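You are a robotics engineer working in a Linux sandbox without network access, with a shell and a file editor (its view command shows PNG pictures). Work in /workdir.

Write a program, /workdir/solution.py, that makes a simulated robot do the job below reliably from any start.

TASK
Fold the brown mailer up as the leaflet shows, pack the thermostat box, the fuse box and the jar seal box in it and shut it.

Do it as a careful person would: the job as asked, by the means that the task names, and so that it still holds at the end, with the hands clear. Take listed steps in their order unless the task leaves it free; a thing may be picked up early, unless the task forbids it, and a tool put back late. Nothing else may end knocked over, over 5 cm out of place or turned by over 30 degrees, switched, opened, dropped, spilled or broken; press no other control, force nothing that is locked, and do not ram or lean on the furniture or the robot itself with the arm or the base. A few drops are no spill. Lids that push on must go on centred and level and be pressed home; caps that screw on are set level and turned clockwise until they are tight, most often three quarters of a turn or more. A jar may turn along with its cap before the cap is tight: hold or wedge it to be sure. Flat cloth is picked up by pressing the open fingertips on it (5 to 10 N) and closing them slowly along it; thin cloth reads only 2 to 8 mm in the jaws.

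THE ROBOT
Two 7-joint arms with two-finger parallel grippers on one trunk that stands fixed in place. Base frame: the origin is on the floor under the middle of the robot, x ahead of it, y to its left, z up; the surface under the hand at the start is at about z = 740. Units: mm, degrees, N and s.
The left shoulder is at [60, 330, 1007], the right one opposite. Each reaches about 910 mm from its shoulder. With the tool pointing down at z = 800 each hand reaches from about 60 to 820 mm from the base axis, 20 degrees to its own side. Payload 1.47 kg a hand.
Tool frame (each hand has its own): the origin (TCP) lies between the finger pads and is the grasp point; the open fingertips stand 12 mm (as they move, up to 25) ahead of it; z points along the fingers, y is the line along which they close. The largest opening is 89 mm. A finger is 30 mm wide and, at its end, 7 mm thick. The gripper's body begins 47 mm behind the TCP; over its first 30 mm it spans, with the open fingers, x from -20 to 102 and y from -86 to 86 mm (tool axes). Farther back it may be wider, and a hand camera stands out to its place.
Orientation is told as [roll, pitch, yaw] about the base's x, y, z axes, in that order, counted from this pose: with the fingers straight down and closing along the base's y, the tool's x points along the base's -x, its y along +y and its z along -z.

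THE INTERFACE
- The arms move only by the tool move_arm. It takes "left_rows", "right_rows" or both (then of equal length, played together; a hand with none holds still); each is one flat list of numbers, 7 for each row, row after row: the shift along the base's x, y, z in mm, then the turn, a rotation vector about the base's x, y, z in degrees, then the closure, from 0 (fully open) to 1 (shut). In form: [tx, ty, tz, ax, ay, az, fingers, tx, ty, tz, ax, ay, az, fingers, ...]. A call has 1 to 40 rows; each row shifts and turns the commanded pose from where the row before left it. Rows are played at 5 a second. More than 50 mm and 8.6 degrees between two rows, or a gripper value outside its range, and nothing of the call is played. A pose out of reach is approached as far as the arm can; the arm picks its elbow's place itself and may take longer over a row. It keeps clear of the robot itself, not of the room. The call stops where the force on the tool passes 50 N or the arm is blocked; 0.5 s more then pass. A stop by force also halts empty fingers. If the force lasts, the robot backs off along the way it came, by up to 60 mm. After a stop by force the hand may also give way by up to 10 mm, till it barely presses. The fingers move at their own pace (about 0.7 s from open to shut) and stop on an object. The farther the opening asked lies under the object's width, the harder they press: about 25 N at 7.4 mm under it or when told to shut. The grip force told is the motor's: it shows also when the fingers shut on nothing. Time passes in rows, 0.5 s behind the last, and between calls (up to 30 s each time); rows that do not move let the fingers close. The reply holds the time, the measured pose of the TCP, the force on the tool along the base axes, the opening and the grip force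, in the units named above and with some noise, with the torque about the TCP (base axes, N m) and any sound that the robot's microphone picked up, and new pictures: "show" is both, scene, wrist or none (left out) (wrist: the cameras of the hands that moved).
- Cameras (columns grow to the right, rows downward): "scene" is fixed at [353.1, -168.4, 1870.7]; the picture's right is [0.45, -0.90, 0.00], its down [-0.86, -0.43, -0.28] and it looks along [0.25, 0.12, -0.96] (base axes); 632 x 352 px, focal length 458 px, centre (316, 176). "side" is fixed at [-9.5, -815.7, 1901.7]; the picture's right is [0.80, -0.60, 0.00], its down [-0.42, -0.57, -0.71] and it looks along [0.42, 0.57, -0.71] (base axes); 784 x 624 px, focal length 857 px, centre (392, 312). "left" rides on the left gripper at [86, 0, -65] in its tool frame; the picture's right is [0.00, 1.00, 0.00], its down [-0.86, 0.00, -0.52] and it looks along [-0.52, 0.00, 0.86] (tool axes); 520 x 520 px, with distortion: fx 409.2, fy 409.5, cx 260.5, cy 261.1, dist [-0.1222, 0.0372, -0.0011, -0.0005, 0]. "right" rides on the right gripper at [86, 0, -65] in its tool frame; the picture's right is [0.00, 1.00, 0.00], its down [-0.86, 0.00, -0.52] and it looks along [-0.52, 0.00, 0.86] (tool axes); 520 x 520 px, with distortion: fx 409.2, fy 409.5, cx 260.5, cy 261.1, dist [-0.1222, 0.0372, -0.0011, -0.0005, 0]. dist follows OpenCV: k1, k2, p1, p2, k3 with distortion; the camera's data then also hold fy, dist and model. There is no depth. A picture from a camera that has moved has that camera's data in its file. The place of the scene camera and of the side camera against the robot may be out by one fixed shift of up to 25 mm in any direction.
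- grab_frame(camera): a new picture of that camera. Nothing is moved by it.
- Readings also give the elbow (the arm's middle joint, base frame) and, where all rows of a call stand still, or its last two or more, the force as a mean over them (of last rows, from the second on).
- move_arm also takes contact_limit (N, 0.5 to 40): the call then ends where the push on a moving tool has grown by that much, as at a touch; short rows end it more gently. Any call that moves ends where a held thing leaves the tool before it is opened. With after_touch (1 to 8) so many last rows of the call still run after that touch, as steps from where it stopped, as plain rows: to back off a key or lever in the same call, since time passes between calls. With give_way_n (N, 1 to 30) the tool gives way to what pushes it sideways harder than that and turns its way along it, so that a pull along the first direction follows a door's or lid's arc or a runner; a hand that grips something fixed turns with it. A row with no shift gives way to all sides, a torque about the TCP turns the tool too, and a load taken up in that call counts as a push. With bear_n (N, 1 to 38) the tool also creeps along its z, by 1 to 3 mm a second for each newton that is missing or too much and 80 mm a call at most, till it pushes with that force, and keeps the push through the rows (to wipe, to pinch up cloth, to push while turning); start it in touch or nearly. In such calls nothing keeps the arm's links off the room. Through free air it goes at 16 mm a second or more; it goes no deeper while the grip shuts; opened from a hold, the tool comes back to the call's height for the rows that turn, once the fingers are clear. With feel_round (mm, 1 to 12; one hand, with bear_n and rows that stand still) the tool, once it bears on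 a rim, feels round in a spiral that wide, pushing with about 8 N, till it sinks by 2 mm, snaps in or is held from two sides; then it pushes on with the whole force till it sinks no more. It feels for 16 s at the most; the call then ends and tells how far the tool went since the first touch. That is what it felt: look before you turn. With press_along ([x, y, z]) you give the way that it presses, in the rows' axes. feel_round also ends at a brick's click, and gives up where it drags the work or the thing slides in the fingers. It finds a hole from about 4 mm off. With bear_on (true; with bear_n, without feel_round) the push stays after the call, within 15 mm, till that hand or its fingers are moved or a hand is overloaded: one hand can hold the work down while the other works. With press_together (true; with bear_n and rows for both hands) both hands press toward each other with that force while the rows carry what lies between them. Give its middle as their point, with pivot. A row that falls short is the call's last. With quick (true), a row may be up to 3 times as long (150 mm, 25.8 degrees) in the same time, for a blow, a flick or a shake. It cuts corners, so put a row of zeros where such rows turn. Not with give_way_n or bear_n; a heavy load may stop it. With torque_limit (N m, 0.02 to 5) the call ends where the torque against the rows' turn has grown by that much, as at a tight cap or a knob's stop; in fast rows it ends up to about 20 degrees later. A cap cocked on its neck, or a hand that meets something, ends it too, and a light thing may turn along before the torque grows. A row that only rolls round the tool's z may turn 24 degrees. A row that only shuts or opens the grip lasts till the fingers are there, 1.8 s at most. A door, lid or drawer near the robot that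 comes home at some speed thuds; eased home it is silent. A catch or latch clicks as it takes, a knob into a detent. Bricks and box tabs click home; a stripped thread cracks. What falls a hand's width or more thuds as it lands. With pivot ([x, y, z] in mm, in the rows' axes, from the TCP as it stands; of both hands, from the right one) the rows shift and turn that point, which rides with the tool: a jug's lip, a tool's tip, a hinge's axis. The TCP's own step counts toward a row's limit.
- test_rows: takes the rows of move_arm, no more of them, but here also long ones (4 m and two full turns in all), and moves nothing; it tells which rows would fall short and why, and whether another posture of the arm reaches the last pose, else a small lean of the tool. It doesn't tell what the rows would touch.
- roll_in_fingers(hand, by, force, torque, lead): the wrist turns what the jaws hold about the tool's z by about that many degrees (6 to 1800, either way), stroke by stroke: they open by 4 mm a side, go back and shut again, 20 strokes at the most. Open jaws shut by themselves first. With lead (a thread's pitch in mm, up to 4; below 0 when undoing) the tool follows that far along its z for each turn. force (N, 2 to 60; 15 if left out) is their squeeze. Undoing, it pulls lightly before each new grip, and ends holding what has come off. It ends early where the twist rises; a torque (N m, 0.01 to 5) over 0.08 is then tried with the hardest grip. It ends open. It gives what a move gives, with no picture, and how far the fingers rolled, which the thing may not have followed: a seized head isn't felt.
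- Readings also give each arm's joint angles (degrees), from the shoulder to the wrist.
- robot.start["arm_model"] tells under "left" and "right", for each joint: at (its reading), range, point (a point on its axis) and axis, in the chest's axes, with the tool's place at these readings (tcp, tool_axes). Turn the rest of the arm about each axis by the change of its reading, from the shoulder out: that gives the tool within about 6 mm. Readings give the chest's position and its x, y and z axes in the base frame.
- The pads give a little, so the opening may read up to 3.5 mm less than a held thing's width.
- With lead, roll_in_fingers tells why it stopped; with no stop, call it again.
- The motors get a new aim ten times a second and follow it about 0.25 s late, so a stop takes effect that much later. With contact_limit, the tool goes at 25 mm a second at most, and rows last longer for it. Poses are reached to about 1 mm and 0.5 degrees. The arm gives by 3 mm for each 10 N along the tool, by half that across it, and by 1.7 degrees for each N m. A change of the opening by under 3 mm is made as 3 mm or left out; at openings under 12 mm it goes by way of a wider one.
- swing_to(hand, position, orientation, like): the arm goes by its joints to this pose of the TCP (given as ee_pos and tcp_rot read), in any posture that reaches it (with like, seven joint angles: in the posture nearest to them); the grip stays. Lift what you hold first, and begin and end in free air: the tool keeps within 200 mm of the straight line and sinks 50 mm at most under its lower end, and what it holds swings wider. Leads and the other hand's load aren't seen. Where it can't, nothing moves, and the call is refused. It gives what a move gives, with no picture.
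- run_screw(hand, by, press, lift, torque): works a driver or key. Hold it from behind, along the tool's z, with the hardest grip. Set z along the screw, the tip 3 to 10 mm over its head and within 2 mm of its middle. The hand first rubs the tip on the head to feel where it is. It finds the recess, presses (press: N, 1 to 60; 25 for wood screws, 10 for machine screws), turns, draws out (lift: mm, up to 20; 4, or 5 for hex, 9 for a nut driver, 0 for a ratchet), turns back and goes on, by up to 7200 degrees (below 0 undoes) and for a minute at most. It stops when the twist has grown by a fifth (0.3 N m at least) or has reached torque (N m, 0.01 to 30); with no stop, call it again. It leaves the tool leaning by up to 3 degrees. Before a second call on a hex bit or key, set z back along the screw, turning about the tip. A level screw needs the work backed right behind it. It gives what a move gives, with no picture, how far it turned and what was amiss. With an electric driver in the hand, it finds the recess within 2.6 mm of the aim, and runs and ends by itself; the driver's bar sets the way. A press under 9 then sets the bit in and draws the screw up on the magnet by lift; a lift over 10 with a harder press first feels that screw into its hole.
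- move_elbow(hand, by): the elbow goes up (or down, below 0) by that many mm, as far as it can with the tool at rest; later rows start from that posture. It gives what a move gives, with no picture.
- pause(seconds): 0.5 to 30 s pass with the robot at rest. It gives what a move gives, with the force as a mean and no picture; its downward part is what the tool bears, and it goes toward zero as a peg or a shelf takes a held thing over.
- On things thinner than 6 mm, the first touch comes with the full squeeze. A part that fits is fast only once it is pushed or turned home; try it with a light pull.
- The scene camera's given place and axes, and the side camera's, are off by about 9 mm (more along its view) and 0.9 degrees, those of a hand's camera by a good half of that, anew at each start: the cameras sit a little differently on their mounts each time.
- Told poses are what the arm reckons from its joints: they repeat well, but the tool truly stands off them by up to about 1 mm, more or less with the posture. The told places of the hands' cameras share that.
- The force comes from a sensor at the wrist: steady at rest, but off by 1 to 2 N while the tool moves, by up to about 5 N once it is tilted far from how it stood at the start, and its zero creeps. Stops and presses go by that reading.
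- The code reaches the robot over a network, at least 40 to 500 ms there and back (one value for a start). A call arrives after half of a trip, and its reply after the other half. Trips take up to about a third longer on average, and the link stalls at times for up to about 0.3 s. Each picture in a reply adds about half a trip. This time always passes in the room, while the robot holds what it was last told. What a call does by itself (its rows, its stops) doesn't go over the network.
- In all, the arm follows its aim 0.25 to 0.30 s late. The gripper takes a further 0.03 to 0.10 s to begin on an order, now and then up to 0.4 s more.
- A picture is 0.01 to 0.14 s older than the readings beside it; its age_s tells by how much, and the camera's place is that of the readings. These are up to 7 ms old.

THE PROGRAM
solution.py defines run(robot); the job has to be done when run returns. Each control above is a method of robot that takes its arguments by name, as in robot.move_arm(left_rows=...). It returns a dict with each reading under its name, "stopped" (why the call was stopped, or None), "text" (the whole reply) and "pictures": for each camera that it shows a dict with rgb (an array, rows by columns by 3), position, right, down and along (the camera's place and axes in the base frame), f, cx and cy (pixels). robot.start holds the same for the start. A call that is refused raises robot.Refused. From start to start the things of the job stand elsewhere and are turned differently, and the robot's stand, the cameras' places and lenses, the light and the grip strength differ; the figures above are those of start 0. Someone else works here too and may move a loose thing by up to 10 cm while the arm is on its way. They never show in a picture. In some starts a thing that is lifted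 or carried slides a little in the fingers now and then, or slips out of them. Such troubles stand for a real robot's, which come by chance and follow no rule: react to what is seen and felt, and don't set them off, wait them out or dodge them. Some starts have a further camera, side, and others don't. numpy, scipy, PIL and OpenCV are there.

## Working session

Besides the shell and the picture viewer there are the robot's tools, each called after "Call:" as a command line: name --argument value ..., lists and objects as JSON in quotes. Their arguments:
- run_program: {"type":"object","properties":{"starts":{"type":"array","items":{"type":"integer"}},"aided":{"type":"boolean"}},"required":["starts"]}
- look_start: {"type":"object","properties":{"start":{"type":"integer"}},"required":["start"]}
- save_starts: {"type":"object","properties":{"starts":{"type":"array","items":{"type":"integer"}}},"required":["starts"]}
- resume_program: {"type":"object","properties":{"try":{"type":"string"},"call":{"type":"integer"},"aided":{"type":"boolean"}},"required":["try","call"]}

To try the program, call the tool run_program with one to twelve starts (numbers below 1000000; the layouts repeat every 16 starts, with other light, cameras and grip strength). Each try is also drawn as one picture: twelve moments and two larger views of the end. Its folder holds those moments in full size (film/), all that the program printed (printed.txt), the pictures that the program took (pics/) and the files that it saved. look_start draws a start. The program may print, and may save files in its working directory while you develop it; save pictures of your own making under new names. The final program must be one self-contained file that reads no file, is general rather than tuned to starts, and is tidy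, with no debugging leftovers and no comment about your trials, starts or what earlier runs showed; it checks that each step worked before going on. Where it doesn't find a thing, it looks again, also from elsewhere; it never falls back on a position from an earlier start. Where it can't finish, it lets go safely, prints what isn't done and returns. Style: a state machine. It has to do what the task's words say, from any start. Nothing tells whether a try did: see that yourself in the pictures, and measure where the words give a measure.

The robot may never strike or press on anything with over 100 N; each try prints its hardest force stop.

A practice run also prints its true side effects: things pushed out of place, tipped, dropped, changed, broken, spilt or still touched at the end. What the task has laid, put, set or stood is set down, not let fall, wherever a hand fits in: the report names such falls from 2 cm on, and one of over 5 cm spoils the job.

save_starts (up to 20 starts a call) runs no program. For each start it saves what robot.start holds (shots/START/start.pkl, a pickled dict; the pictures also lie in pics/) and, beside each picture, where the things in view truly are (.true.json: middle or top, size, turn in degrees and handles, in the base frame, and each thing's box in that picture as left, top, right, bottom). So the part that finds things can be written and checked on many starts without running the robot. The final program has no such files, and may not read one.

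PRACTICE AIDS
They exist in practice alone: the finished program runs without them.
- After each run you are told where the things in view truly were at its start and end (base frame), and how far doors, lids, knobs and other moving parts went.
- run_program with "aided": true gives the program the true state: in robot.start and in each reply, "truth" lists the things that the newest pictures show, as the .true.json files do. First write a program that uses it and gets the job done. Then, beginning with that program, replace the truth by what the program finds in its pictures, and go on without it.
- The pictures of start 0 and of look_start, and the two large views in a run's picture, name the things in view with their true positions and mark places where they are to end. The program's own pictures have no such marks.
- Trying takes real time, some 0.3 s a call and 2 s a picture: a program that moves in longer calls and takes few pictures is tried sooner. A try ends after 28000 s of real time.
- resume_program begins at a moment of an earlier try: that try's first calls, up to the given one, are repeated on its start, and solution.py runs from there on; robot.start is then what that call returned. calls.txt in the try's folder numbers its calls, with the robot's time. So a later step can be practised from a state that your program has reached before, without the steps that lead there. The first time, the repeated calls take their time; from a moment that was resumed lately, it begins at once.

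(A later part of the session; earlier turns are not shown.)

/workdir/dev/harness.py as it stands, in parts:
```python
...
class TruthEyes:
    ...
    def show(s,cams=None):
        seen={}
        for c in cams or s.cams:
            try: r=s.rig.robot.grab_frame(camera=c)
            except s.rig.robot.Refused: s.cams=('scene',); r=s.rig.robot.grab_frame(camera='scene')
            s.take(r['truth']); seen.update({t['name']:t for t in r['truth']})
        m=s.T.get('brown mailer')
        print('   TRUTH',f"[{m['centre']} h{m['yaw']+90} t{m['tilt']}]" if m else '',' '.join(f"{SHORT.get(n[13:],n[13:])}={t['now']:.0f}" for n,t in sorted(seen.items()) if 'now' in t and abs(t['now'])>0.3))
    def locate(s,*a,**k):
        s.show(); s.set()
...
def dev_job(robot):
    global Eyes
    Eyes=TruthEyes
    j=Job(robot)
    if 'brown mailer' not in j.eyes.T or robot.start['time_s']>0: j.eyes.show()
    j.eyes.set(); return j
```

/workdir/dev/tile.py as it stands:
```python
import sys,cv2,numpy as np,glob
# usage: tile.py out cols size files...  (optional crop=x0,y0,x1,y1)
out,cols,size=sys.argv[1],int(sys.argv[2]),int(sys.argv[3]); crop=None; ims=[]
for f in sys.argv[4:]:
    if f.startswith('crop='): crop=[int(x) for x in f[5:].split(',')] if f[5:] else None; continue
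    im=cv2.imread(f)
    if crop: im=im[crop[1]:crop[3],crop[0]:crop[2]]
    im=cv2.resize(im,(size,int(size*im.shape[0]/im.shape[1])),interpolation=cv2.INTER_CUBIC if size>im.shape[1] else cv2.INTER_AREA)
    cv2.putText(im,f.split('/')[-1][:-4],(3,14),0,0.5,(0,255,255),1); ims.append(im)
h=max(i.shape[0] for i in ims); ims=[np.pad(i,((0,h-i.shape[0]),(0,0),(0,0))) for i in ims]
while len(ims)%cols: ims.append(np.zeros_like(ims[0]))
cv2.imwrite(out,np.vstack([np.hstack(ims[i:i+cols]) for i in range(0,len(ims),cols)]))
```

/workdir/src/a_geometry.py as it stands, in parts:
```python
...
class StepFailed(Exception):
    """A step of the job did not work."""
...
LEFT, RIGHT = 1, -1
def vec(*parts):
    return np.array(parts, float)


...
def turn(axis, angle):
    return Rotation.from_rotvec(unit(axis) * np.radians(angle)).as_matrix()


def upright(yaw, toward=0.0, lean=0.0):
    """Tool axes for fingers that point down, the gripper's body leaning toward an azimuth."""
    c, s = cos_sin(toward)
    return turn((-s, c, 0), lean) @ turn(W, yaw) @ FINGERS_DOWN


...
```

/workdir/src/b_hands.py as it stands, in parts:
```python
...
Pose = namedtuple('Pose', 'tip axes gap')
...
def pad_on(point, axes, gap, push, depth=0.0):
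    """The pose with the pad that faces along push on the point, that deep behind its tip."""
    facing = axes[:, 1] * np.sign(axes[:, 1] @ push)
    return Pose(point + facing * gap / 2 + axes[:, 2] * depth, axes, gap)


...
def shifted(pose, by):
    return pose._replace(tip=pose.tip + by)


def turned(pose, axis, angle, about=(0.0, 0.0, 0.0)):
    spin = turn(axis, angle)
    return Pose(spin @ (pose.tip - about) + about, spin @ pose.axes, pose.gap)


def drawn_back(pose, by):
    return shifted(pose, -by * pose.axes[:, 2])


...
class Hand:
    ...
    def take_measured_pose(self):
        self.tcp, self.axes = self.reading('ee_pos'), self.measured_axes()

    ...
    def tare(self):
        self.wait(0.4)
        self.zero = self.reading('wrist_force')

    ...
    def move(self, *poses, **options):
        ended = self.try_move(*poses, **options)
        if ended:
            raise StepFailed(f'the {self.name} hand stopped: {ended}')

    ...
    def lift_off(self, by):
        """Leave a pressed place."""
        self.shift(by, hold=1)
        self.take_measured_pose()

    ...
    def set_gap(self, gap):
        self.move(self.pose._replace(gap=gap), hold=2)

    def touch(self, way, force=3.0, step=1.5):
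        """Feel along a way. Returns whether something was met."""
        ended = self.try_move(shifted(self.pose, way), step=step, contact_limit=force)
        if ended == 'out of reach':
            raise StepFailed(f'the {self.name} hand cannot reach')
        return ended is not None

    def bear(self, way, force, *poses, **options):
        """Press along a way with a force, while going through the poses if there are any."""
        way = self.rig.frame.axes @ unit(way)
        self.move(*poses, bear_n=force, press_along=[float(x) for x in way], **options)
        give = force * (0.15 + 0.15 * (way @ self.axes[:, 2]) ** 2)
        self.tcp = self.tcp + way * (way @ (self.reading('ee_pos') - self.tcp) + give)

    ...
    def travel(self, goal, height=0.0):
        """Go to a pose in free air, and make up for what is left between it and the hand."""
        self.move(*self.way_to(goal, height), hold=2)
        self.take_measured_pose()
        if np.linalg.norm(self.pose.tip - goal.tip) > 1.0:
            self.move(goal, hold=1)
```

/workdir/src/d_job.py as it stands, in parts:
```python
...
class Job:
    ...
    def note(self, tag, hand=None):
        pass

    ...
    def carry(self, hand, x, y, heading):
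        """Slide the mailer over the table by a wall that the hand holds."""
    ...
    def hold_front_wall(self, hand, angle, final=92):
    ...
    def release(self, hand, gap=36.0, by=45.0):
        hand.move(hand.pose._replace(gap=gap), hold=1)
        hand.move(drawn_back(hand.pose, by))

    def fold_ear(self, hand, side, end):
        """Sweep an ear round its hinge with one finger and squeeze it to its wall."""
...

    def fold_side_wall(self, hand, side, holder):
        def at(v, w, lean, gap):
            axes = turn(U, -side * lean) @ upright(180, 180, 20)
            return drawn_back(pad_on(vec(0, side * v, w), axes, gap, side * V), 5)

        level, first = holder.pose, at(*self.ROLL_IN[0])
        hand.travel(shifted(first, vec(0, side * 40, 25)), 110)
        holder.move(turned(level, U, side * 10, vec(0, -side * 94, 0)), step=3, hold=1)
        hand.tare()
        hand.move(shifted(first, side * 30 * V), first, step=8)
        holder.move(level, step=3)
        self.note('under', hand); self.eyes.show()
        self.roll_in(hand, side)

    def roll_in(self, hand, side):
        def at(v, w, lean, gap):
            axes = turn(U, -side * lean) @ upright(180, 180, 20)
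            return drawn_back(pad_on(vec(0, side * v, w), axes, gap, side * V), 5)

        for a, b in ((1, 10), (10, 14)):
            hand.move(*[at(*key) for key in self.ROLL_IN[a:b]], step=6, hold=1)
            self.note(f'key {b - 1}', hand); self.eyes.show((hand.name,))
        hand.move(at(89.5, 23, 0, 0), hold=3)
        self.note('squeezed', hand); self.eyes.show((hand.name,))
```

```bash
cd /workdir; cat src/a_geometry.py; cat src/b_hands.py
```

```text
"""Fold a FEFCO 0427 mailer, pack three small boxes into it and shut it.

Places are given in the mailer's frame unless told otherwise: u runs from the front wall to the
back wall, v to the left and w up from the table, with the origin under the middle of the bottom.
Units are mm, degrees and N.
"""
import re
from collections import namedtuple

import cv2
import numpy as np
from scipy import ndimage, optimize
from scipy.spatial.transform import Rotation


class StepFailed(Exception):
    """A step of the job did not work."""


# ---------------------------------------------------------------------------------- geometry

U, V, W = np.eye(3)
FINGERS_DOWN = np.diag([-1.0, 1.0, -1.0])
LEFT, RIGHT = 1, -1


def vec(*parts):
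    return np.array(parts, float)


def unit(a):
    return np.asarray(a, float) / np.linalg.norm(a)


def cos_sin(angle):
    return np.cos(np.radians(angle)), np.sin(np.radians(angle))


def wrap(angle, period=360.0):
    return (angle + period / 2) % period - period / 2


def azimuth(a):
    return np.degrees(np.arctan2(a[1], a[0]))


def turn(axis, angle):
    return Rotation.from_rotvec(unit(axis) * np.radians(angle)).as_matrix()


def upright(yaw, toward=0.0, lean=0.0):
    """Tool axes for fingers that point down, the gripper's body leaning toward an azimuth."""
    c, s = cos_sin(toward)
    return turn((-s, c, 0), lean) @ turn(W, yaw) @ FINGERS_DOWN


class Frame:
    """An upright frame that stands on the table."""

    def __init__(self, x, y, z, heading):
        self.origin = vec(x, y, z)
        self.heading = wrap(heading)
        self.axes = turn(W, heading)

    def to_base(self, points):
        return np.asarray(points, float) @ self.axes.T + self.origin

    def from_base(self, points):
        return (np.asarray(points, float) - self.origin) @ self.axes


# ---------------------------------------------------------------------------------- the blank

CARD = 2.8
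Panel = namedtuple('Panel', 'parent hinge outward outline')


def rectangle(u0, u1, v0, v1):
    return [(u0, v0), (u1, v0), (u1, v1), (u0, v1)]


def blank_panels():
    """The panels of the flat blank. Each folds upward about a line across its outward way."""
    ear = [(52, 90), (52, 133), (55, 136), (88, 136), (103, 111), (103.5, 90)]
    wing = [(108.5, 83), (110, 92), (116, 103), (124, 112), (134, 121), (145, 128), (154, 132.5),
            (174, 132.5), (178, 131), (192.5, 92), (194.5, 83)]
    inner = [(-46, 158), (-43.5, 215), (-9, 215), (-9, 217), (9, 217), (9, 215), (43.5, 215),
             (46, 158)]
    tuck = [(202.5, -78.3), (237, -78.3), (250, -73), (255, -60), (255, 60), (250, 73),
            (237, 78.3), (202.5, 78.3)]
    panels = {
        'bottom': Panel(None, None, None, rectangle(-49, 49, -93, 93)),
        'front': Panel('bottom', (-49, 0), -U, rectangle(-107.7, -49, -90, 90)),
        'back': Panel('bottom', (49, 0), U, rectangle(49, 107.5, -90, 90)),
        'lid': Panel('back', (107.5, 0), U, rectangle(107.5, 202.5, -83, 83)),
        'tuck': Panel('lid', (202.5, 0), U, tuck),
    }
    for s in (LEFT, RIGHT):
        def side_panel(parent, hinge, outline, way=1):
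            return Panel(parent, (0, s * hinge), s * V, [(way * u, s * v) for u, v in outline])
        panels['front ear', s] = side_panel('front', 90, ear, -1)
        panels['back ear', s] = side_panel('back', 90, ear)
        panels['outer', s] = side_panel('bottom', 93, rectangle(-51, 51, 93, 151.3))
        panels['top', s] = side_panel(('outer', s), 151.3, rectangle(-46, 46, 151.3, 158))
        panels['inner', s] = side_panel(('top', s), 158, inner)
        panels['wing', s] = side_panel('lid', 81, wing)
    return panels


PANELS = blank_panels()


def panel_pose(name, folds):
    """The turn and the shift that take a panel from the flat blank to its folded place."""
    panel = PANELS[name]
    if panel.parent is None:
        return np.eye(3), np.zeros(3)
    axes, shift = panel_pose(panel.parent, folds)
    hinge = vec(*panel.hinge, CARD / 2)
    fold = turn(np.cross(panel.outward, W), folds.get(name, 0.0))
    return axes @ fold, shift + axes @ (hinge - fold @ hinge)


def panel_point(name, folds, u, v, above=0.0):
    """Where a point of the flat blank lies once it is folded; above is from the card's middle."""
    axes, shift = panel_pose(name, folds)
    return axes @ vec(u, v, CARD / 2 + above) + shift


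# ---------------------------------------------------------------------------------- the hands

FULL_GAP = 88.7
FINGER_END = 6.5
Pose = namedtuple('Pose', 'tip axes gap')
Pose.__doc__ = """The middle between the fingertips, the tool's axes and the opening."""


def tip_ahead(gap):
    """How far the fingertips stand ahead of the TCP at an opening."""
    return np.sqrt(55.0 ** 2 - (gap / 2 - 8.6) ** 2) - 30.0


def pad_on(point, axes, gap, push, depth=0.0):
    """The pose with the pad that faces along push on the point, that deep behind its tip."""
    facing = axes[:, 1] * np.sign(axes[:, 1] @ push)
    return Pose(point + facing * gap / 2 + axes[:, 2] * depth, axes, gap)


def back_on(point, axes, push, depth=0.0):
    """The pose of the shut fingers with the back of one on the point, that deep behind its tip."""
    facing = axes[:, 1] * np.sign(axes[:, 1] @ push)
    return Pose(point - facing * FINGER_END + axes[:, 2] * depth, axes, 0.0)


def pad_tip(pose, push):
    """The tip of the pad that faces along push."""
    return pose.tip - pose.axes[:, 1] * np.sign(pose.axes[:, 1] @ push) * pose.gap / 2


def shifted(pose, by):
    return pose._replace(tip=pose.tip + by)


def turned(pose, axis, angle, about=(0.0, 0.0, 0.0)):
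    spin = turn(axis, angle)
    return Pose(spin @ (pose.tip - about) + about, spin @ pose.axes, pose.gap)


def drawn_back(pose, by):
    return shifted(pose, -by * pose.axes[:, 2])


class Rig:
    """The robot, its latest reply and the frame in which poses are told."""

    def __init__(self, robot):
        self.robot = robot
        self.reply = robot.start
        self.frame = Frame(0, 0, 740, 0)
        self.left = Hand(self, 'left', vec(60, 330, 1007))
        self.right = Hand(self, 'right', vec(60, -330, 1007))
        self.sounds = []

    def play(self, rows, **options):
        """Play rows for one hand or both. Returns why they ended early, or None, and in which row."""
        count = len(next(iter(rows.values())))
        for first in range(0, count, 40):
            flat = {hand.name + '_rows': [float(x) for row in its[first:first + 40] for x in row]
                    for hand, its in rows.items()}
            self.reply = self.robot.move_arm(**flat, **options)
            text = self.reply['text']
            self.sounds += [line for line in text.split('\n') if line.startswith('heard')]
            ended = self.reply['stopped'] or ('out of reach' if 'out of reach' in text else None)
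            if ended:
                for hand in rows:
                    hand.take_measured_pose()
                row = re.search(r'row (\d+)', ended)
                return ended, first + (int(row.group(1)) if row else 1)
        return None, count


class Hand:
    """One arm. It keeps the commanded pose, from which the rows of the next move start."""

    def __init__(self, rig, name, shoulder):
        self.rig, self.name, self.shoulder = rig, name, shoulder
        self.take_measured_pose()
        self.gap = self.opening if self.opening > 4 else 0.0
        self.zero = np.zeros(3)
        self.holds = False

    def reading(self, what):
        return np.array(self.rig.reply[f'{self.name}_{what}'], float)

    def measured_axes(self):
        return Rotation.from_euler('xyz', self.reading('tcp_rot'), True).as_matrix() @ FINGERS_DOWN

    def take_measured_pose(self):
        self.tcp, self.axes = self.reading('ee_pos'), self.measured_axes()

    def in_frame(self, tcp, axes):
        frame = self.rig.frame
        tip = frame.from_base(tcp + tip_ahead(self.gap) * axes[:, 2])
        return Pose(tip, frame.axes.T @ axes, self.gap)

    @property
    def pose(self):
        return self.in_frame(self.tcp, self.axes)

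    @property
    def measured(self):
        return self.in_frame(self.reading('ee_pos'), self.measured_axes())

    @property
    def opening(self):
        return float(min(self.reading('finger_gap'), FULL_GAP))

    @property
    def force(self):
        """The force on the tool, counted from the last call of tare."""
        return (self.reading('wrist_force') - self.zero) @ self.rig.frame.axes

    def tare(self):
        self.wait(0.4)
        self.zero = self.reading('wrist_force')

    def rows(self, poses, step, hold=0, counts=None):
        """Rows that lead through the poses, and how many of them each pose took."""
        frame, rows, taken = self.rig.frame, [], []
        for i, pose in enumerate(poses):
            axes = frame.axes @ pose.axes
            tcp = frame.to_base(pose.tip) - tip_ahead(pose.gap) * axes[:, 2]
            shift = tcp - self.tcp
            spin = Rotation.from_matrix(axes @ self.axes.T).as_rotvec(degrees=True)
            n = int(np.ceil(max(np.linalg.norm(shift) / step, np.linalg.norm(spin) / 8.0,
                                abs(pose.gap - self.gap) / 22.0, counts[i] if counts else 1) - 1e-6))
            for gap in np.linspace(self.gap, pose.gap, n + 1)[1:]:
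                rows.append([*shift / n, *spin / n, np.clip(1 - gap / FULL_GAP, 0, 1)])
            taken.append(n)
            self.tcp, self.axes, self.gap = tcp, axes, pose.gap
        rows += [[0] * 6 + [np.clip(1 - self.gap / FULL_GAP, 0, 1)]] * hold
        return rows, taken

    def try_move(self, *poses, step=45.0, hold=0, **options):
        """Go through the poses. Returns why the move ended early, or None.

        The robot also stops when a flap that only brushed the jaws leaves them: that is no reason.
        """
        for _ in range(4):
            rows, taken = self.rows(poses, step, hold)
            ended, played = self.rig.play({self: rows}, **options)
            if self.holds or 'left the tool' not in (ended or ''):
                break
            poses = poses[min(np.searchsorted(np.cumsum(taken), played), len(poses) - 1):]
        return ended

    def move(self, *poses, **options):
        ended = self.try_move(*poses, **options)
        if ended:
            raise StepFailed(f'the {self.name} hand stopped: {ended}')

    def shift(self, by, **options):
        self.move(shifted(self.pose, by), **options)

    def lift_off(self, by):
        """Leave a pressed place."""
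        self.shift(by, hold=1)
        self.take_measured_pose()

    def wait(self, seconds, **options):
        self.move(hold=int(np.ceil(seconds * 5)), **options)

    def set_gap(self, gap):
        self.move(self.pose._replace(gap=gap), hold=2)

    def touch(self, way, force=3.0, step=1.5):
        """Feel along a way. Returns whether something was met."""
        ended = self.try_move(shifted(self.pose, way), step=step, contact_limit=force)
        if ended == 'out of reach':
            raise StepFailed(f'the {self.name} hand cannot reach')
        return ended is not None

    def bear(self, way, force, *poses, **options):
        """Press along a way with a force, while going through the poses if there are any."""
        way = self.rig.frame.axes @ unit(way)
        self.move(*poses, bear_n=force, press_along=[float(x) for x in way], **options)
        give = force * (0.15 + 0.15 * (way @ self.axes[:, 2]) ** 2)
        self.tcp = self.tcp + way * (way @ (self.reading('ee_pos') - self.tcp) + give)

    def lean_and_roll(self, pose):
        """A pose's lean as a rotation vector, and its roll from where the wrist has its stop."""
        frame = self.rig.frame
        back = -pose.axes[:, 2]
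        across = np.cross(W, back)
        lean = across / max(np.linalg.norm(across), 1e-9) * np.arccos(np.clip(back[2], -1, 1))
        level = Rotation.from_rotvec(-lean).as_matrix() @ pose.axes
        wrist = pose.tip + 250 * back - frame.from_base(self.shoulder)
        return lean, azimuth(wrist) + (azimuth(-level[:, 0]) - azimuth(wrist)) % 360

    def way_to(self, goal, height):
        """Poses that lead to the goal over the given height, the wrist rolling the way it can."""
        start = self.pose
        a = vec(*start.tip[:2], max(height, start.tip[2]))
        b = vec(*goal.tip[:2], max(height, goal.tip[2]))
        (lean_a, roll_a), (lean_b, roll_b) = self.lean_and_roll(start), self.lean_and_roll(goal)
        roll_b += 360 * np.round((self.bearing(start) - self.bearing(goal)
                                  + wrap(self.bearing(goal) - self.bearing(start))) / 360)
        count = int(np.ceil(max(np.linalg.norm(b - a) / 38, 1,
                                (abs(roll_b - roll_a) + np.degrees(np.linalg.norm(lean_b - lean_a))) / 7.8)))
        poses = [start._replace(tip=a)]
        for k in np.linspace(0, 1, count + 1)[1:]:
            lean = Rotation.from_rotvec(lean_a + k * (lean_b - lean_a)).as_matrix()
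            poses.append(Pose(a + k * (b - a), lean @ upright(roll_a + k * (roll_b - roll_a)),
                              start.gap + k * (goal.gap - start.gap)))
        return poses + [goal]

    def bearing(self, pose):
        """The azimuth of the wrist as seen from the shoulder."""
        return azimuth(pose.tip - 250 * pose.axes[:, 2] - self.rig.frame.from_base(self.shoulder))

    def travel(self, goal, height=0.0):
        """Go to a pose in free air, and make up for what is left between it and the hand."""
        self.move(*self.way_to(goal, height), hold=2)
        self.take_measured_pose()
        if np.linalg.norm(self.pose.tip - goal.tip) > 1.0:
            self.move(goal, hold=1)
```

```bash
cd /workdir; ls runs/036_start0 | head; cat dev/harness.py; cat build.sh; for f in runs/036_start0/*.py; do tail -25 $f; done 2>/dev/null; tail -30 runs/036_start0/printed.txt | cut -c1-170
```

```text
calls.txt
film
film.png
pics
printed.txt
solution.py


# ================================================================= DEV ONLY
import sys, pickle
np.set_printoptions(precision=1, suppress=True, linewidth=200)
SHORT={'front wall':'F','back wall':'B','right front ear':'eRF','left front ear':'eLF','right back ear':'eRB','left back ear':'eLB','right outer wall':'RO','right wall top':'RT','right inner wall':'RI','left outer wall':'LO','left wall top':'LT','left inner wall':'LI','lid':'LID','right lid wing':'wR','left lid wing':'wL'}
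KEY={'F':'front','B':'back','LID':'lid','eRF':('front ear',-1),'eLF':('front ear',1),'eRB':('back ear',-1),'eLB':('back ear',1),'RO':('outer',-1),'RT':('top',-1),'RI':('inner',-1),'LO':('outer',1),'LT':('top',1),'LI':('inner',1),'wR':('wing',-1),'wL':('wing',1)}
class TruthEyes:
    def __init__(s, rig):
        s.rig=rig; s.folds={}; s.T={}; s.n=0
        s.cams=('side',) if True else ('scene',)
        s.take(rig.robot.start.get('truth') or [])
    def take(s,truth):
        for t in truth:
            s.T[t['name']]=t
            if 'now' in t and t['name'].startswith('brown mailer'):
                k=SHORT.get(t['name'][13:],t['name'][13:]); s.folds[KEY.get(k,'tuck' if 'tuck' in k else k)]=t['now']
    def show(s,cams=None):
        seen={}
        for c in cams or s.cams:
            try: r=s.rig.robot.grab_frame(camera=c)
            except s.rig.robot.Refused: s.cams=('scene',); r=s.rig.robot.grab_frame(camera='scene')
            s.take(r['truth']); seen.update({t['name']:t for t in r['truth']})
        m=s.T.get('brown mailer')
        print('   TRUTH',f"[{m['centre']} h{m['yaw']+90} t{m['tilt']}]" if m else '',' '.join(f"{SHORT.get(n[13:],n[13:])}={t['now']:.0f}" for n,t in sorted(seen.items()) if 'now' in t and abs(t['now'])>0.3))
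    def locate(s,*a,**k):
        s.show(); s.set()
    def set(s):
        m=s.T['brown mailer']; s.rig.frame=Frame(m['centre'][0],m['centre'][1],740,m['yaw']+90)
    def working_place(s): return WORK
    def edge_place(s): return EDGE
def _note(self,tag,hand=None):
    r=self.rig.reply; snd=self.rig.sounds; self.rig.sounds=[]
    if hand is None: print(tag,r['time_s'],snd or ''); return
    print(f"{tag} t={r['time_s']:.0f} {hand.name[0]} tip",hand.measured.tip,'F',hand.force,'gap',r[hand.name+'_finger_gap'],snd or '')
Job.note=_note
def dev_job(robot):
    global Eyes
    Eyes=TruthEyes
    j=Job(robot)
    if 'brown mailer' not in j.eyes.T or robot.start['time_s']>0: j.eyes.show()
    j.eyes.set(); return j
#!/bin/bash
# usage: build.sh  < run() text
cd /workdir; cat src/a_geometry.py src/b_hands.py $(ls src/c_*.py 2>/dev/null) src/d_job.py dev/harness.py - > solution.py; python3 -c "import ast;ast.parse(open('/workdir/solution.py').read())"
    def set(s):
        m=s.T['brown mailer']; s.rig.frame=Frame(m['centre'][0],m['centre'][1],740,m['yaw']+90)
    def working_place(s): return WORK
    def edge_place(s): return EDGE
def _note(self,tag,hand=None):
    r=self.rig.reply; snd=self.rig.sounds; self.rig.sounds=[]
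    if hand is None: print(tag,r['time_s'],snd or ''); return
    print(f"{tag} t={r['time_s']:.0f} {hand.name[0]} tip",hand.measured.tip,'F',hand.force,'gap',r[hand.name+'_finger_gap'],snd or '')
Job.note=_note
def dev_job(robot):
    global Eyes
    Eyes=TruthEyes
    j=Job(robot)
    if 'brown mailer' not in j.eyes.T or robot.start['time_s']>0: j.eyes.show()
    j.eyes.set(); return j
def run(robot):
    j=dev_job(robot); L,R=j.left,j.right; j.eyes.cams=('scene',)
    j.hold_front_wall(L,85,88)
    j.carry(L,560,210,15); j.eyes.locate()
    j.fold_ear(R,RIGHT,1); j.fold_ear(R,RIGHT,-1)
    j.release(L); L.move(shifted(L.pose,vec(0,130,30)))
    j.hold_front_wall(R,85,88); j.eyes.locate()
    j.fold_ear(L,LEFT,1); j.fold_ear(L,LEFT,-1)
    j.fold_side_wall(L,LEFT,R)
    L.set_gap(30); j.note('opened',L); j.eyes.show(('left',))
travel error [-0.3 -0.5  2. ]
   TRUTH [[560.0, 210.0, 742.0] h15.0 t0] B=75 F=88 eLB=-10 eLF=-16 eRB=80 eRF=-16 wR=1 RO=0 RT=0
   TRUTH [[559.0, 210.0, 742.0] h15.0 t0] B=75 F=88 eLB=-10 eLF=-16 eRB=80 eRF=82 RO=0 RT=0
travel error [ 1.1  0.5 -0.1]
holds t=196 r tip [-52.1 -30.   30.5] F [-0.1 -0.2 -0.2] gap 2.7 
holds t=197 r tip [-50.3 -30.6  31. ] F [-0.1 -0.2  0.4] gap 2.7 
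   TRUTH [[561.0, 210.0, 742.0] h15.0 t0] B=75 F=88 eLF=-16 LID=1 eRF=82 wR=1 RO=0 RT=0
   TRUTH [[560.0, 210.0, 742.0] h15.0 t0] B=76 F=88 eLB=80 eLF=-16 wL=-8 eRF=82 RO=0 RT=0
   TRUTH [[560.0, 210.0, 742.0] h15.0 t0] B=76 F=88 eLB=80 eLF=83 LID=0 eRF=82 RO=0 RT=0
under t=243 l tip [ -1.7 199.8  13.9] F [ 0.   0.4 -0.3] gap 0.0 
   TRUTH [[561.0, 210.0, 742.0] h15.0 t0] B=75 F=88 eLB=80 eLF=83 LI=6 LO=12 LT=7 LID=0 eRF=82 RO=1 RT=1
key 9 t=254 l tip [-2.  78.  54.2] F [-0.2  1.   1.7] gap 55.9 
   TRUTH [[560.0, 210.0, 742.0] h15.0 t0] B=76 F=88 eLB=94 eLF=90 LI=30 wL=-8 LO=90 LT=63 eRB=80 eRF=82 RO=1
Traceback (most recent call last):
  File "solution.py", line 608, in run
    j.fold_side_wall(L,LEFT,R)
    ~~~~~~~~~~~~~~~~^^^^^^^^^^
  File "solution.py", line 546, in fold_side_wall
    self.roll_in(hand, side)
    ~~~~~~~~~~~~^^^^^^^^^^^^
  File "solution.py", line 554, in roll_in
    hand.move(*[at(*key) for key in self.ROLL_IN[a:b]], step=6, hold=1)
    ~~~~~~~~~^^^^^^^^^^^^^^^^^^^^^^^^^^^^^^^^^^^^^^^^^^^^^^^^^^^^^^^^^^
  File "solution.py", line 268, in move
    raise StepFailed(f'the {self.name} hand stopped: {ended}')
<run_path>.StepFailed: the left hand stopped: stopped in row 8 (left hand): the held thing left the tool; the commanded pose is now the measured one
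```

```bash
cd /workdir; ./build.sh <<'EOF'
def run(robot):
    j=dev_job(robot); L,R=j.left,j.right; j.eyes.cams=('scene',)
    j.hold_front_wall(L,85,88)
    j.carry(L,560,210,15); j.eyes.locate()
    j.fold_ear(R,RIGHT,1); j.fold_ear(R,RIGHT,-1)
    j.release(L); L.move(shifted(L.pose,vec(0,130,30)))
    j.hold_front_wall(R,85,88); j.eyes.locate()
    j.fold_ear(L,LEFT,1); j.fold_ear(L,LEFT,-1)
    j.fold_side_wall(L,LEFT,R)
    L.set_gap(30); j.note('opened',L); j.eyes.show(('left',))
EOF
```

```text
(no output)
```

Call:
resume_program --try "037_start0" --call 73 --aided true

```text
start 0: the program ran to its end; ended at 270 s after 60 calls; force stops 0; side effects: parcel front is still touched; picture: runs/038_start0/film.png
truly, at the start (base frame, mm): brown mailer middle [551.0, 137.0, 741.0], turned -112.0 degrees; thermostat box middle [724.0, -325.0, 758.0], turned -130.0 degrees; brown mailer inside top [555.0, 135.0, 743.0], turned -112.0 degrees; fuse box middle [663.0, -273.0, 758.0], turned -130.0 degrees; jar seal box middle [602.0, -222.0, 758.0], turned -130.0 degrees; brown mailer front wall middle [480.0, 166.0, 741.0], turned to 0.0 degrees (shut 90.0, open 0.0); brown mailer right front ear middle [438.0, 63.0, 741.0], turned to -0.0 degrees (shut 90.0, open 0.0); brown mailer left front ear middle [523.0, 268.0, 741.0], turned to -0.0 degrees (shut 90.0, open 0.0); brown mailer right outer wall middle [505.0, 23.0, 741.0], turned to -0.0 degrees (shut 90.0, open 0.0); brown mailer right wall top middle [493.0, -7.0, 741.0], turned to -0.0 degrees (shut 90.0, open 0.0); brown mailer left outer wall middle [598.0, 250.0, 741.0], turned to -0.0 degrees (shut 90.0, open 0.0); brown mailer back wall middle [624.0, 107.0,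 741.0], turned to -0.0 degrees (shut 90.0, open 0.0); brown mailer right inner wall middle [481.0, -36.0, 741.0], turned to -0.0 degrees (shut 90.0, open 0.0); brown mailer left wall top middle [610.0, 280.0, 741.0], turned to -0.0 degrees (shut 90.0, open 0.0); brown mailer right back ear middle [580.0, 5.0, 741.0], turned to 0.0 degrees (shut 90.0, open 0.0); brown mailer left back ear middle [664.0, 210.0, 741.0], turned to 0.0 degrees (shut 90.0, open 0.0)
truly, at the end (base frame, mm): brown mailer middle [560.0, 210.0, 742.0], turned -75.0 degrees; thermostat box middle [724.0, -325.0, 758.0], turned -130.0 degrees; brown mailer inside top [564.0, 211.0, 743.0], turned -75.0 degrees; fuse box middle [663.0, -273.0, 758.0], turned -130.0 degrees; jar seal box middle [602.0, -222.0, 758.0], turned -130.0 degrees; brown mailer left wall top middle [537.0, 297.0, 801.0], turned to 75.1 degrees (shut 90.0, open 0.0); brown mailer left inner wall middle [538.0, 293.0, 773.0], turned to 103.9 degrees (shut 90.0, open 0.0); brown mailer left outer wall middle [536.0, 300.0, 771.0], turned to 89.7 degrees (shut 90.0, open 0.0); brown mailer left front ear middle [509.0, 289.0, 770.0], turned to 89.4 degrees (shut 90.0, open 0.0); brown mailer left back ear middle [566.0, 305.0, 771.0], turned to 89.4 degrees (shut 90.0, open 0.0); brown mailer front wall middle [512.0, 197.0, 770.0], turned to 87.8 degrees (shut 90.0, open 0.0); brown mailer right front ear middle [556.0, 113.0, 770.0], turned to 83.8 degrees (shut 90.0, open 0.0); brown mailer left lid wing middle [598.0, 326.0, 845.0], turned to -8.5 degrees (shut 90.0, open 0.0); brown mailer right back ear middle [614.0, 127.0, 771.0], turned to 79.9 degrees (shut 90.0, open 0.0); brown mailer back wall middle [610.0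, 223.0, 771.0], turned to 84.7 degrees (shut 90.0, open 0.0); brown mailer right outer wall middle [592.0, 91.0, 742.0], turned to 0.8 degrees (shut 90.0, open 0.0)
truly, parts that move: brown mailer front wall turns from 90 (shut) to 0 (open) degrees: 0 at the start, 0 to 88.3 on the way, 87.8 at the end; brown mailer right front ear turns from 90 (shut) to 0 (open) degrees: -0 at the start, -16.3 to 156.4 on the way, 83.8 at the end; brown mailer left front ear turns from 90 (shut) to 0 (open) degrees: -0 at the start, -16.3 to 155.7 on the way, 89.4 at the end; brown mailer right outer wall turns from 90 (shut) to 0 (open) degrees: -0 at the start, -0 to 8.4 on the way, 0.8 at the end; brown mailer right wall top turns from 90 (shut) to 0 (open) degrees: -0 at the start, -0 to 1 on the way, 1 at the end; brown mailer left outer wall turns from 90 (shut) to 0 (open) degrees: -0 at the start, -0 to 90.4 on the way, 89.7 at the end; brown mailer back wall turns from 90 (shut) to 0 (open) degrees: -0 at the start, -0 to 160.5 on the way, 84.7 at the end; brown mailer right inner wall turns from 90 (shut) to 0 (open) degrees: -0 at the start, -0 to 0.3 on the way, 0.3 at the end
   TRUTH [[555.0, 227.0, 741.0] h28.0 t0] B=90 eLB=-35 eLF=-16 wL=-8 LID=-7 eRF=-16 RT=0
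holds t=146 l tip [-51.8  29.8  31.2] F [ 0.3 -0.9  0.2] gap 2.7 
holds t=148 l tip [-50.   30.2  31.2] F [ 0.3 -0.7  0.2] gap 2.7 
   TRUTH [[559.0, 210.0, 742.0] h15.0 t0] B=88 F=88 eLB=-35 eLF=-16 wL=-8 LID=-6 eRF=-16
   TRUTH [[559.0, 210.0, 742.0] h15.0 t0] B=82 F=88 eLF=-16 LID=-6 eRB=80 eRF=-16 wR=1 RT=0
   TRUTH [[559.0, 210.0, 742.0] h15.0 t0] B=82 F=88 eLB=-35 eLF=-16 LID=-6 eRB=80 eRF=84 RT=0
holds t=203 r tip [-51.3 -31.2  31.1] F [-0.2 -0.3 -0.4] gap 2.7 
holds t=204 r tip [-49.4 -31.   31.2] F [-0.1  0.2 -0.2] gap 2.7 
   TRUTH [[561.0, 209.0, 742.0] h15.0 t0] B=82 F=88 eLF=-16 LID=-6 eRB=80 eRF=84 wR=1 RT=0
   TRUTH [[561.0, 209.0, 742.0] h15.0 t0] B=84 F=88 eLB=81 wL=-8 LID=-6 eRB=80 eRF=84
   TRUTH [[561.0, 210.0, 742.0] h15.0 t0] B=84 F=88 eLB=81 eLF=83 LID=-6 eRB=80 eRF=84
under t=251 l tip [ -1.5 199.5  14.2] F [ 0.2  1.  -0.5] gap 0.0 
   TRUTH [[561.0, 209.0, 742.0] h15.0 t1] B=84 F=88 eLB=81 eLF=83 LI=6 LO=12 LT=7 LID=-6 eRB=80 eRF=84 RO=1
key 9 t=262 l tip [-1.8 77.9 54.6] F [-0.4  0.6  1.3] gap 55.5 
   TRUTH [[560.0, 210.0, 742.0] h15.0 t0] B=84 F=88 eLB=90 eLF=90 LI=12 wL=-8 LO=90 LT=79 eRB=80 eRF=84 RO=1
key 13 t=265 l tip [ 0.  84.9 32.6] F [-0.8  1.8  6.8] gap 19.8 
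   TRUTH [[558.0, 212.0, 742.0] h15.0 t0] B=85 F=88 eLB=89 eLF=89 LI=62 wL=-8 LO=89 LT=91 eRB=80 eRF=84 RO=1
squeezed t=267 l tip [-1.  90.1 28.3] F [-1.8  1.5  5. ] gap 9.1 
   TRUTH [[560.0, 209.0, 742.0] h15.0 t0] B=85 F=88 eLB=90 eLF=90 LI=109 wL=-8 LO=90 LT=71 eRB=80 eRF=84 RO=1
opened t=269 l tip [-0.8 89.5 26.7] F [-1.1  1.4 -0.3] gap 30.4 
   TRUTH [[560.0, 210.0, 742.0] h15.0 t0] B=85 F=88 eLB=89 eLF=89 LI=104 wL=-8 LO=90 LT=75 eRB=80 eRF=84 RO=1
```

```bash
cd /workdir; cat runs/038_start0/printed.txt | cut -c1-170; ls runs/038_start0/pics | tail -5
```

```text
   TRUTH [[555.0, 227.0, 741.0] h28.0 t0] B=90 eLB=-35 eLF=-16 wL=-8 LID=-7 eRF=-16 RT=0
holds t=146 l tip [-51.8  29.8  31.2] F [ 0.3 -0.9  0.2] gap 2.7 
holds t=148 l tip [-50.   30.2  31.2] F [ 0.3 -0.7  0.2] gap 2.7 
   TRUTH [[559.0, 210.0, 742.0] h15.0 t0] B=88 F=88 eLB=-35 eLF=-16 wL=-8 LID=-6 eRF=-16
   TRUTH [[559.0, 210.0, 742.0] h15.0 t0] B=82 F=88 eLF=-16 LID=-6 eRB=80 eRF=-16 wR=1 RT=0
   TRUTH [[559.0, 210.0, 742.0] h15.0 t0] B=82 F=88 eLB=-35 eLF=-16 LID=-6 eRB=80 eRF=84 RT=0
holds t=203 r tip [-51.3 -31.2  31.1] F [-0.2 -0.3 -0.4] gap 2.7 
holds t=204 r tip [-49.4 -31.   31.2] F [-0.1  0.2 -0.2] gap 2.7 
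   TRUTH [[561.0, 209.0, 742.0] h15.0 t0] B=82 F=88 eLF=-16 LID=-6 eRB=80 eRF=84 wR=1 RT=0
   TRUTH [[561.0, 209.0, 742.0] h15.0 t0] B=84 F=88 eLB=81 wL=-8 LID=-6 eRB=80 eRF=84
   TRUTH [[561.0, 210.0, 742.0] h15.0 t0] B=84 F=88 eLB=81 eLF=83 LID=-6 eRB=80 eRF=84
under t=251 l tip [ -1.5 199.5  14.2] F [ 0.2  1.  -0.5] gap 0.0 
   TRUTH [[561.0, 209.0, 742.0] h15.0 t1] B=84 F=88 eLB=81 eLF=83 LI=6 LO=12 LT=7 LID=-6 eRB=80 eRF=84 RO=1
key 9 t=262 l tip [-1.8 77.9 54.6] F [-0.4  0.6  1.3] gap 55.5 
   TRUTH [[560.0, 210.0, 742.0] h15.0 t0] B=84 F=88 eLB=90 eLF=90 LI=12 wL=-8 LO=90 LT=79 eRB=80 eRF=84 RO=1
key 13 t=265 l tip [ 0.  84.9 32.6] F [-0.8  1.8  6.8] gap 19.8 
   TRUTH [[558.0, 212.0, 742.0] h15.0 t0] B=85 F=88 eLB=89 eLF=89 LI=62 wL=-8 LO=89 LT=91 eRB=80 eRF=84 RO=1
squeezed t=267 l tip [-1.  90.1 28.3] F [-1.8  1.5  5. ] gap 9.1 
   TRUTH [[560.0, 209.0, 742.0] h15.0 t0] B=85 F=88 eLB=90 eLF=90 LI=109 wL=-8 LO=90 LT=71 eRB=80 eRF=84 RO=1
opened t=269 l tip [-0.8 89.5 26.7] F [-1.1  1.4 -0.3] gap 30.4 
   TRUTH [[560.0, 210.0, 742.0] h15.0 t0] B=85 F=88 eLB=89 eLF=89 LI=104 wL=-8 LO=90 LT=75 eRB=80 eRF=84 RO=1
165_left.png
167_left.json
167_left.png
169_left.json
169_left.png
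```

```bash
cd /workdir; tail -4 runs/038_start0/calls.txt; python3 dev/tile.py v/t.png 3 480 runs/038_start0/pics/165_left.png runs/038_start0/pics/167_left.png runs/038_start0/pics/169_left.png
```

```text
130 266.7 s move_arm
131 267.0 s grab_frame
132 269.2 s move_arm
133 269.5 s grab_frame
```

View /workdir/v/t.png

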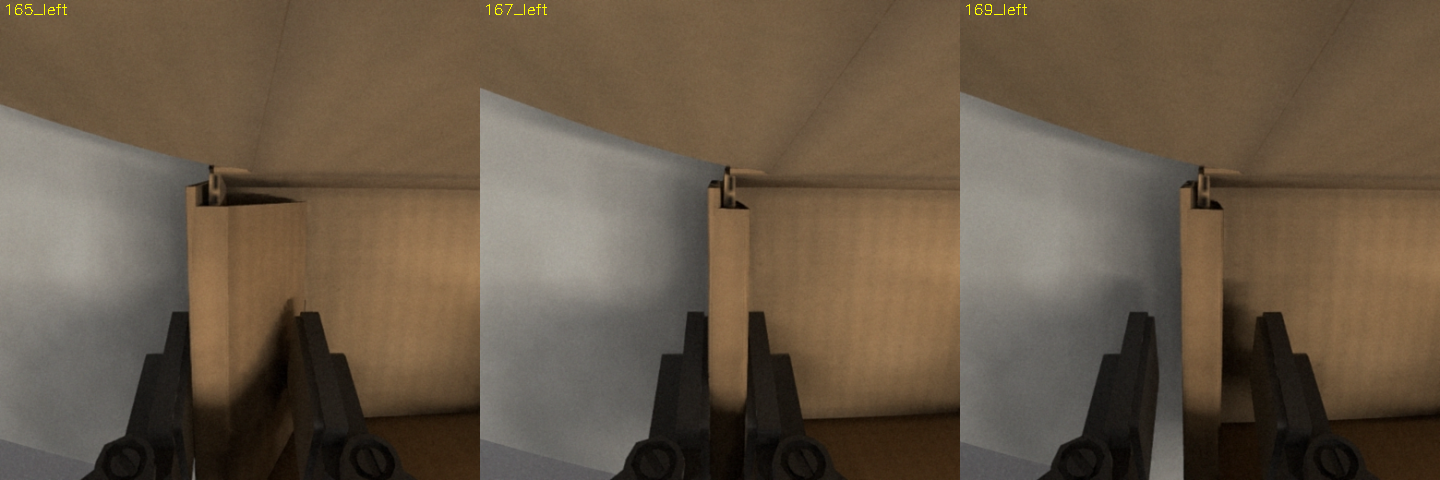

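```bash
cd /workdir; ./build.sh <<'EOF'
def run(robot):
    j=dev_job(robot); L,R=j.left,j.right; j.eyes.cams=('left',)
    R.gap=0.; R.take_measured_pose()
    ax=upright(180,180,10)
    L.move(drawn_back(L.pose,60))
    L.move(Pose(vec(0,85,72),ax,0.0),hold=3); L.tare()
    j.eyes.show()
    print(L.touch(-20*W,3.0)); j.note('touch',L); j.eyes.show()
    for f in (8,15,25):
        L.bear(-W,f,hold=6); j.note(f'bear {f}',L); print(robot and j.rig.reply['text'][-200:].replace('\n','|') if 'heard' in j.rig.reply['text'] else ''); j.eyes.show()
    L.lift_off(40*W); j.eyes.show()
EOF
```

```text
(no output)
```

Call:
resume_program --try "038_start0" --call 133 --aided true

```text
start 0: the program ran to its end; ended at 287 s after 15 calls; force stops 0; side effects: parcel front is still touched; picture: runs/039_start0/film.png
truly, at the start (base frame, mm): brown mailer middle [551.0, 137.0, 741.0], turned -112.0 degrees; thermostat box middle [724.0, -325.0, 758.0], turned -130.0 degrees; brown mailer inside top [555.0, 135.0, 743.0], turned -112.0 degrees; fuse box middle [663.0, -273.0, 758.0], turned -130.0 degrees; jar seal box middle [602.0, -222.0, 758.0], turned -130.0 degrees; brown mailer front wall middle [480.0, 166.0, 741.0], turned to 0.0 degrees (shut 90.0, open 0.0); brown mailer right front ear middle [438.0, 63.0, 741.0], turned to -0.0 degrees (shut 90.0, open 0.0); brown mailer left front ear middle [523.0, 268.0, 741.0], turned to -0.0 degrees (shut 90.0, open 0.0); brown mailer right outer wall middle [505.0, 23.0, 741.0], turned to -0.0 degrees (shut 90.0, open 0.0); brown mailer right wall top middle [493.0, -7.0, 741.0], turned to -0.0 degrees (shut 90.0, open 0.0); brown mailer left outer wall middle [598.0, 250.0, 741.0],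 turned to -0.0 degrees (shut 90.0, open 0.0); brown mailer back wall middle [624.0, 107.0, 741.0], turned to -0.0 degrees (shut 90.0, open 0.0); brown mailer right inner wall middle [481.0, -36.0, 741.0], turned to -0.0 degrees (shut 90.0, open 0.0); brown mailer left wall top middle [610.0, 280.0, 741.0], turned to -0.0 degrees (shut 90.0, open 0.0); brown mailer right back ear middle [580.0, 5.0, 741.0], turned to 0.0 degrees (shut 90.0, open 0.0); brown mailer left back ear middle [664.0, 210.0, 741.0], turned to 0.0 degrees (shut 90.0, open 0.0)
truly, at the end (base frame, mm): brown mailer middle [560.0, 210.0, 742.0], turned -75.0 degrees; thermostat box middle [724.0, -325.0, 758.0], turned -130.0 degrees; fuse box middle [663.0, -273.0, 758.0], turned -130.0 degrees; jar seal box middle [602.0, -222.0, 758.0], turned -130.0 degrees; brown mailer front wall middle [512.0, 197.0, 770.0], turned to 88.1 degrees (shut 90.0, open 0.0); brown mailer left wall top middle [537.0, 297.0, 799.0], turned to 94.8 degrees (shut 90.0, open 0.0); brown mailer right front ear middle [556.0, 113.0, 770.0], turned to 83.8 degrees (shut 90.0, open 0.0); brown mailer left lid wing middle [592.0, 325.0, 846.0], turned to -8.5 degrees (shut 90.0, open 0.0); brown mailer left inner wall middle [538.0, 293.0, 771.0], turned to 84.5 degrees (shut 90.0, open 0.0); brown mailer left outer wall middle [536.0, 300.0, 771.0], turned to 89.5 degrees (shut 90.0, open 0.0); brown mailer left front ear middle [509.0, 289.0, 770.0], turned to 89.4 degrees (shut 90.0, open 0.0); brown mailer left back ear middle [564.0, 304.0, 770.0], turned to 89.4 degrees (shut 90.0, open 0.0); brown mailer right back ear middle [612.0, 127.0, 770.0], turned to 79.9 degrees (shut 90.0, open 0.0); brown mailer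 lid middle [615.0, 225.0, 847.0], turned to -6.4 degrees (shut 90.0, open 0.0); brown mailer back wall middle [608.0, 223.0, 771.0], turned to 88.2 degrees (shut 90.0, open 0.0); brown mailer right outer wall middle [591.0, 91.0, 742.0], turned to 0.8 degrees (shut 90.0, open 0.0)
truly, parts that move: brown mailer front wall turns from 90 (shut) to 0 (open) degrees: 0 at the start, 0 to 88.3 on the way, 88.1 at the end; brown mailer right front ear turns from 90 (shut) to 0 (open) degrees: -0 at the start, -16.3 to 156.4 on the way, 83.8 at the end; brown mailer left front ear turns from 90 (shut) to 0 (open) degrees: -0 at the start, -16.3 to 155.7 on the way, 89.4 at the end; brown mailer right outer wall turns from 90 (shut) to 0 (open) degrees: -0 at the start, -0 to 8.4 on the way, 0.8 at the end; brown mailer right wall top turns from 90 (shut) to 0 (open) degrees: -0 at the start, -0 to 1 on the way, 1 at the end; brown mailer left outer wall turns from 90 (shut) to 0 (open) degrees: -0 at the start, -0 to 90.4 on the way, 89.5 at the end; brown mailer back wall turns from 90 (shut) to 0 (open) degrees: -0 at the start, -0 to 89.6 on the way, 88.2 at the end; brown mailer right inner wall turns from 90 (shut) to 0 (open) degrees: -0 at the start, -0 to 0.3 on the way, 0.3 at the end
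   TRUTH [[560.0, 210.0, 742.0] h15.0 t0] B=85 F=88 eLB=89 eLF=89 LI=104 wL=-8 LO=90 LT=75 eRB=80 eRF=84 RO=1
   TRUTH [[560.0, 210.0, 742.0] h15.0 t0] F=88 eLB=89 eLF=89 LI=103 wL=-8 LO=90 LT=76 LID=-6 eRB=80 eRF=84 RO=1
True
touch t=277 l tip [ 0.6 84.3 64.3] F [-0.5 -0.4  1.1] gap 0.0 ['heard: click']
   TRUTH [[560.0, 210.0, 742.0] h15.0 t0] F=88 eLB=89 eLF=89 LI=99 wL=-8 LO=90 LT=81 LID=-10 eRB=80 eRF=84 RO=1
bear 8 t=280 l tip [ 1.2 83.9 63.3] F [-0.7 -0.8  7.4] gap 0.0 

   TRUTH [[560.0, 210.0, 742.0] h15.0 t0] F=88 eLB=89 eLF=89 LI=99 wL=-8 LO=90 LT=81 LID=-11 eRB=80 eRF=84 RO=1
bear 15 t=282 l tip [ 1.4 83.6 60.9] F [-4.4 -0.6 15.5] gap 0.0 

   TRUTH [[560.0, 210.0, 741.0] h15.0 t0] F=88 eLB=89 eLF=89 LI=84 wL=-8 LO=90 LT=95 LID=-12 eRB=80 eRF=84 RO=1
bear 25 t=285 l tip [ 1.5 82.5 60.5] F [-8.   0.7 24. ] gap 0.0 

   TRUTH [[560.0, 209.0, 742.0] h15.0 t0] F=88 eLB=90 eLF=90 LI=85 wL=-8 LO=90 LT=95 LID=-12 eRB=80 eRF=84 RO=1
   TRUTH [[560.0, 210.0, 742.0] h15.0 t0] B=88 F=88 eLB=89 eLF=89 LI=84 wL=-8 LO=90 LT=95 LID=-6 eRB=80 eRF=84
```

```bash
cd /workdir
python3 - <<'EOF'
p='/workdir/src/d_job.py'
s=open(p).read()
i=s.index("    def fold_side_wall")
s=s[:i]+'''    def fold_side_wall(self, hand, side, holder):
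        def at(v, w, lean, gap):
            axes = turn(U, -side * lean) @ upright(180, 180, 20)
            return drawn_back(pad_on(vec(0, side * v, w), axes, gap, side * V), 5)

        level, first = holder.pose, at(*self.ROLL_IN[0])
        hand.travel(shifted(first, vec(0, side * 40, 25)), 110)
        holder.move(turned(level, U, side * 10, vec(0, -side * 94, 0)), step=3, hold=1)
        hand.move(shifted(first, side * 30 * V), first, step=8)
        holder.move(level, step=3)
        self.note('under', hand); self.eyes.show()
        hand.move(*[at(*key) for key in self.ROLL_IN[1:]], step=6, hold=1)
        hand.move(at(89.5, 23, 0, 0), hold=3)
        self.note('squeezed', hand); self.eyes.show((hand.name,))
        self.release(hand, 30.0, 55.0)
        hand.move(Pose(vec(-4, side * 86, 76), first.axes @ turn(U, 0) if 0 else upright(180, 180, 20), 0.0), hold=2)
        hand.tare()
        if not hand.touch(-20 * W, 3.0):
            raise StepFailed('the side wall does not stand')
        hand.bear(-W, 18.0, hold=6)
        self.note('pressed', hand)
        hand.lift_off(40 * W)
        self.eyes.show((hand.name,))
'''.replace("first.axes @ turn(U, 0) if 0 else ","")
open(p,'w').write(s)
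EOF
./build.sh <<'EOF'
def run(robot):
    j=dev_job(robot); L,R=j.left,j.right; j.eyes.cams=('scene',)
    R.gap=0.; R.take_measured_pose()
    j.release(R); R.move(shifted(R.pose,vec(0,-130,30)))
    j.hold_front_wall(L,88,88); j.eyes.locate()
    j.fold_side_wall(R,RIGHT,L)
EOF
tail -1 runs/039_start0/calls.txt
```

```text
148 286.7 s grab_frame
```

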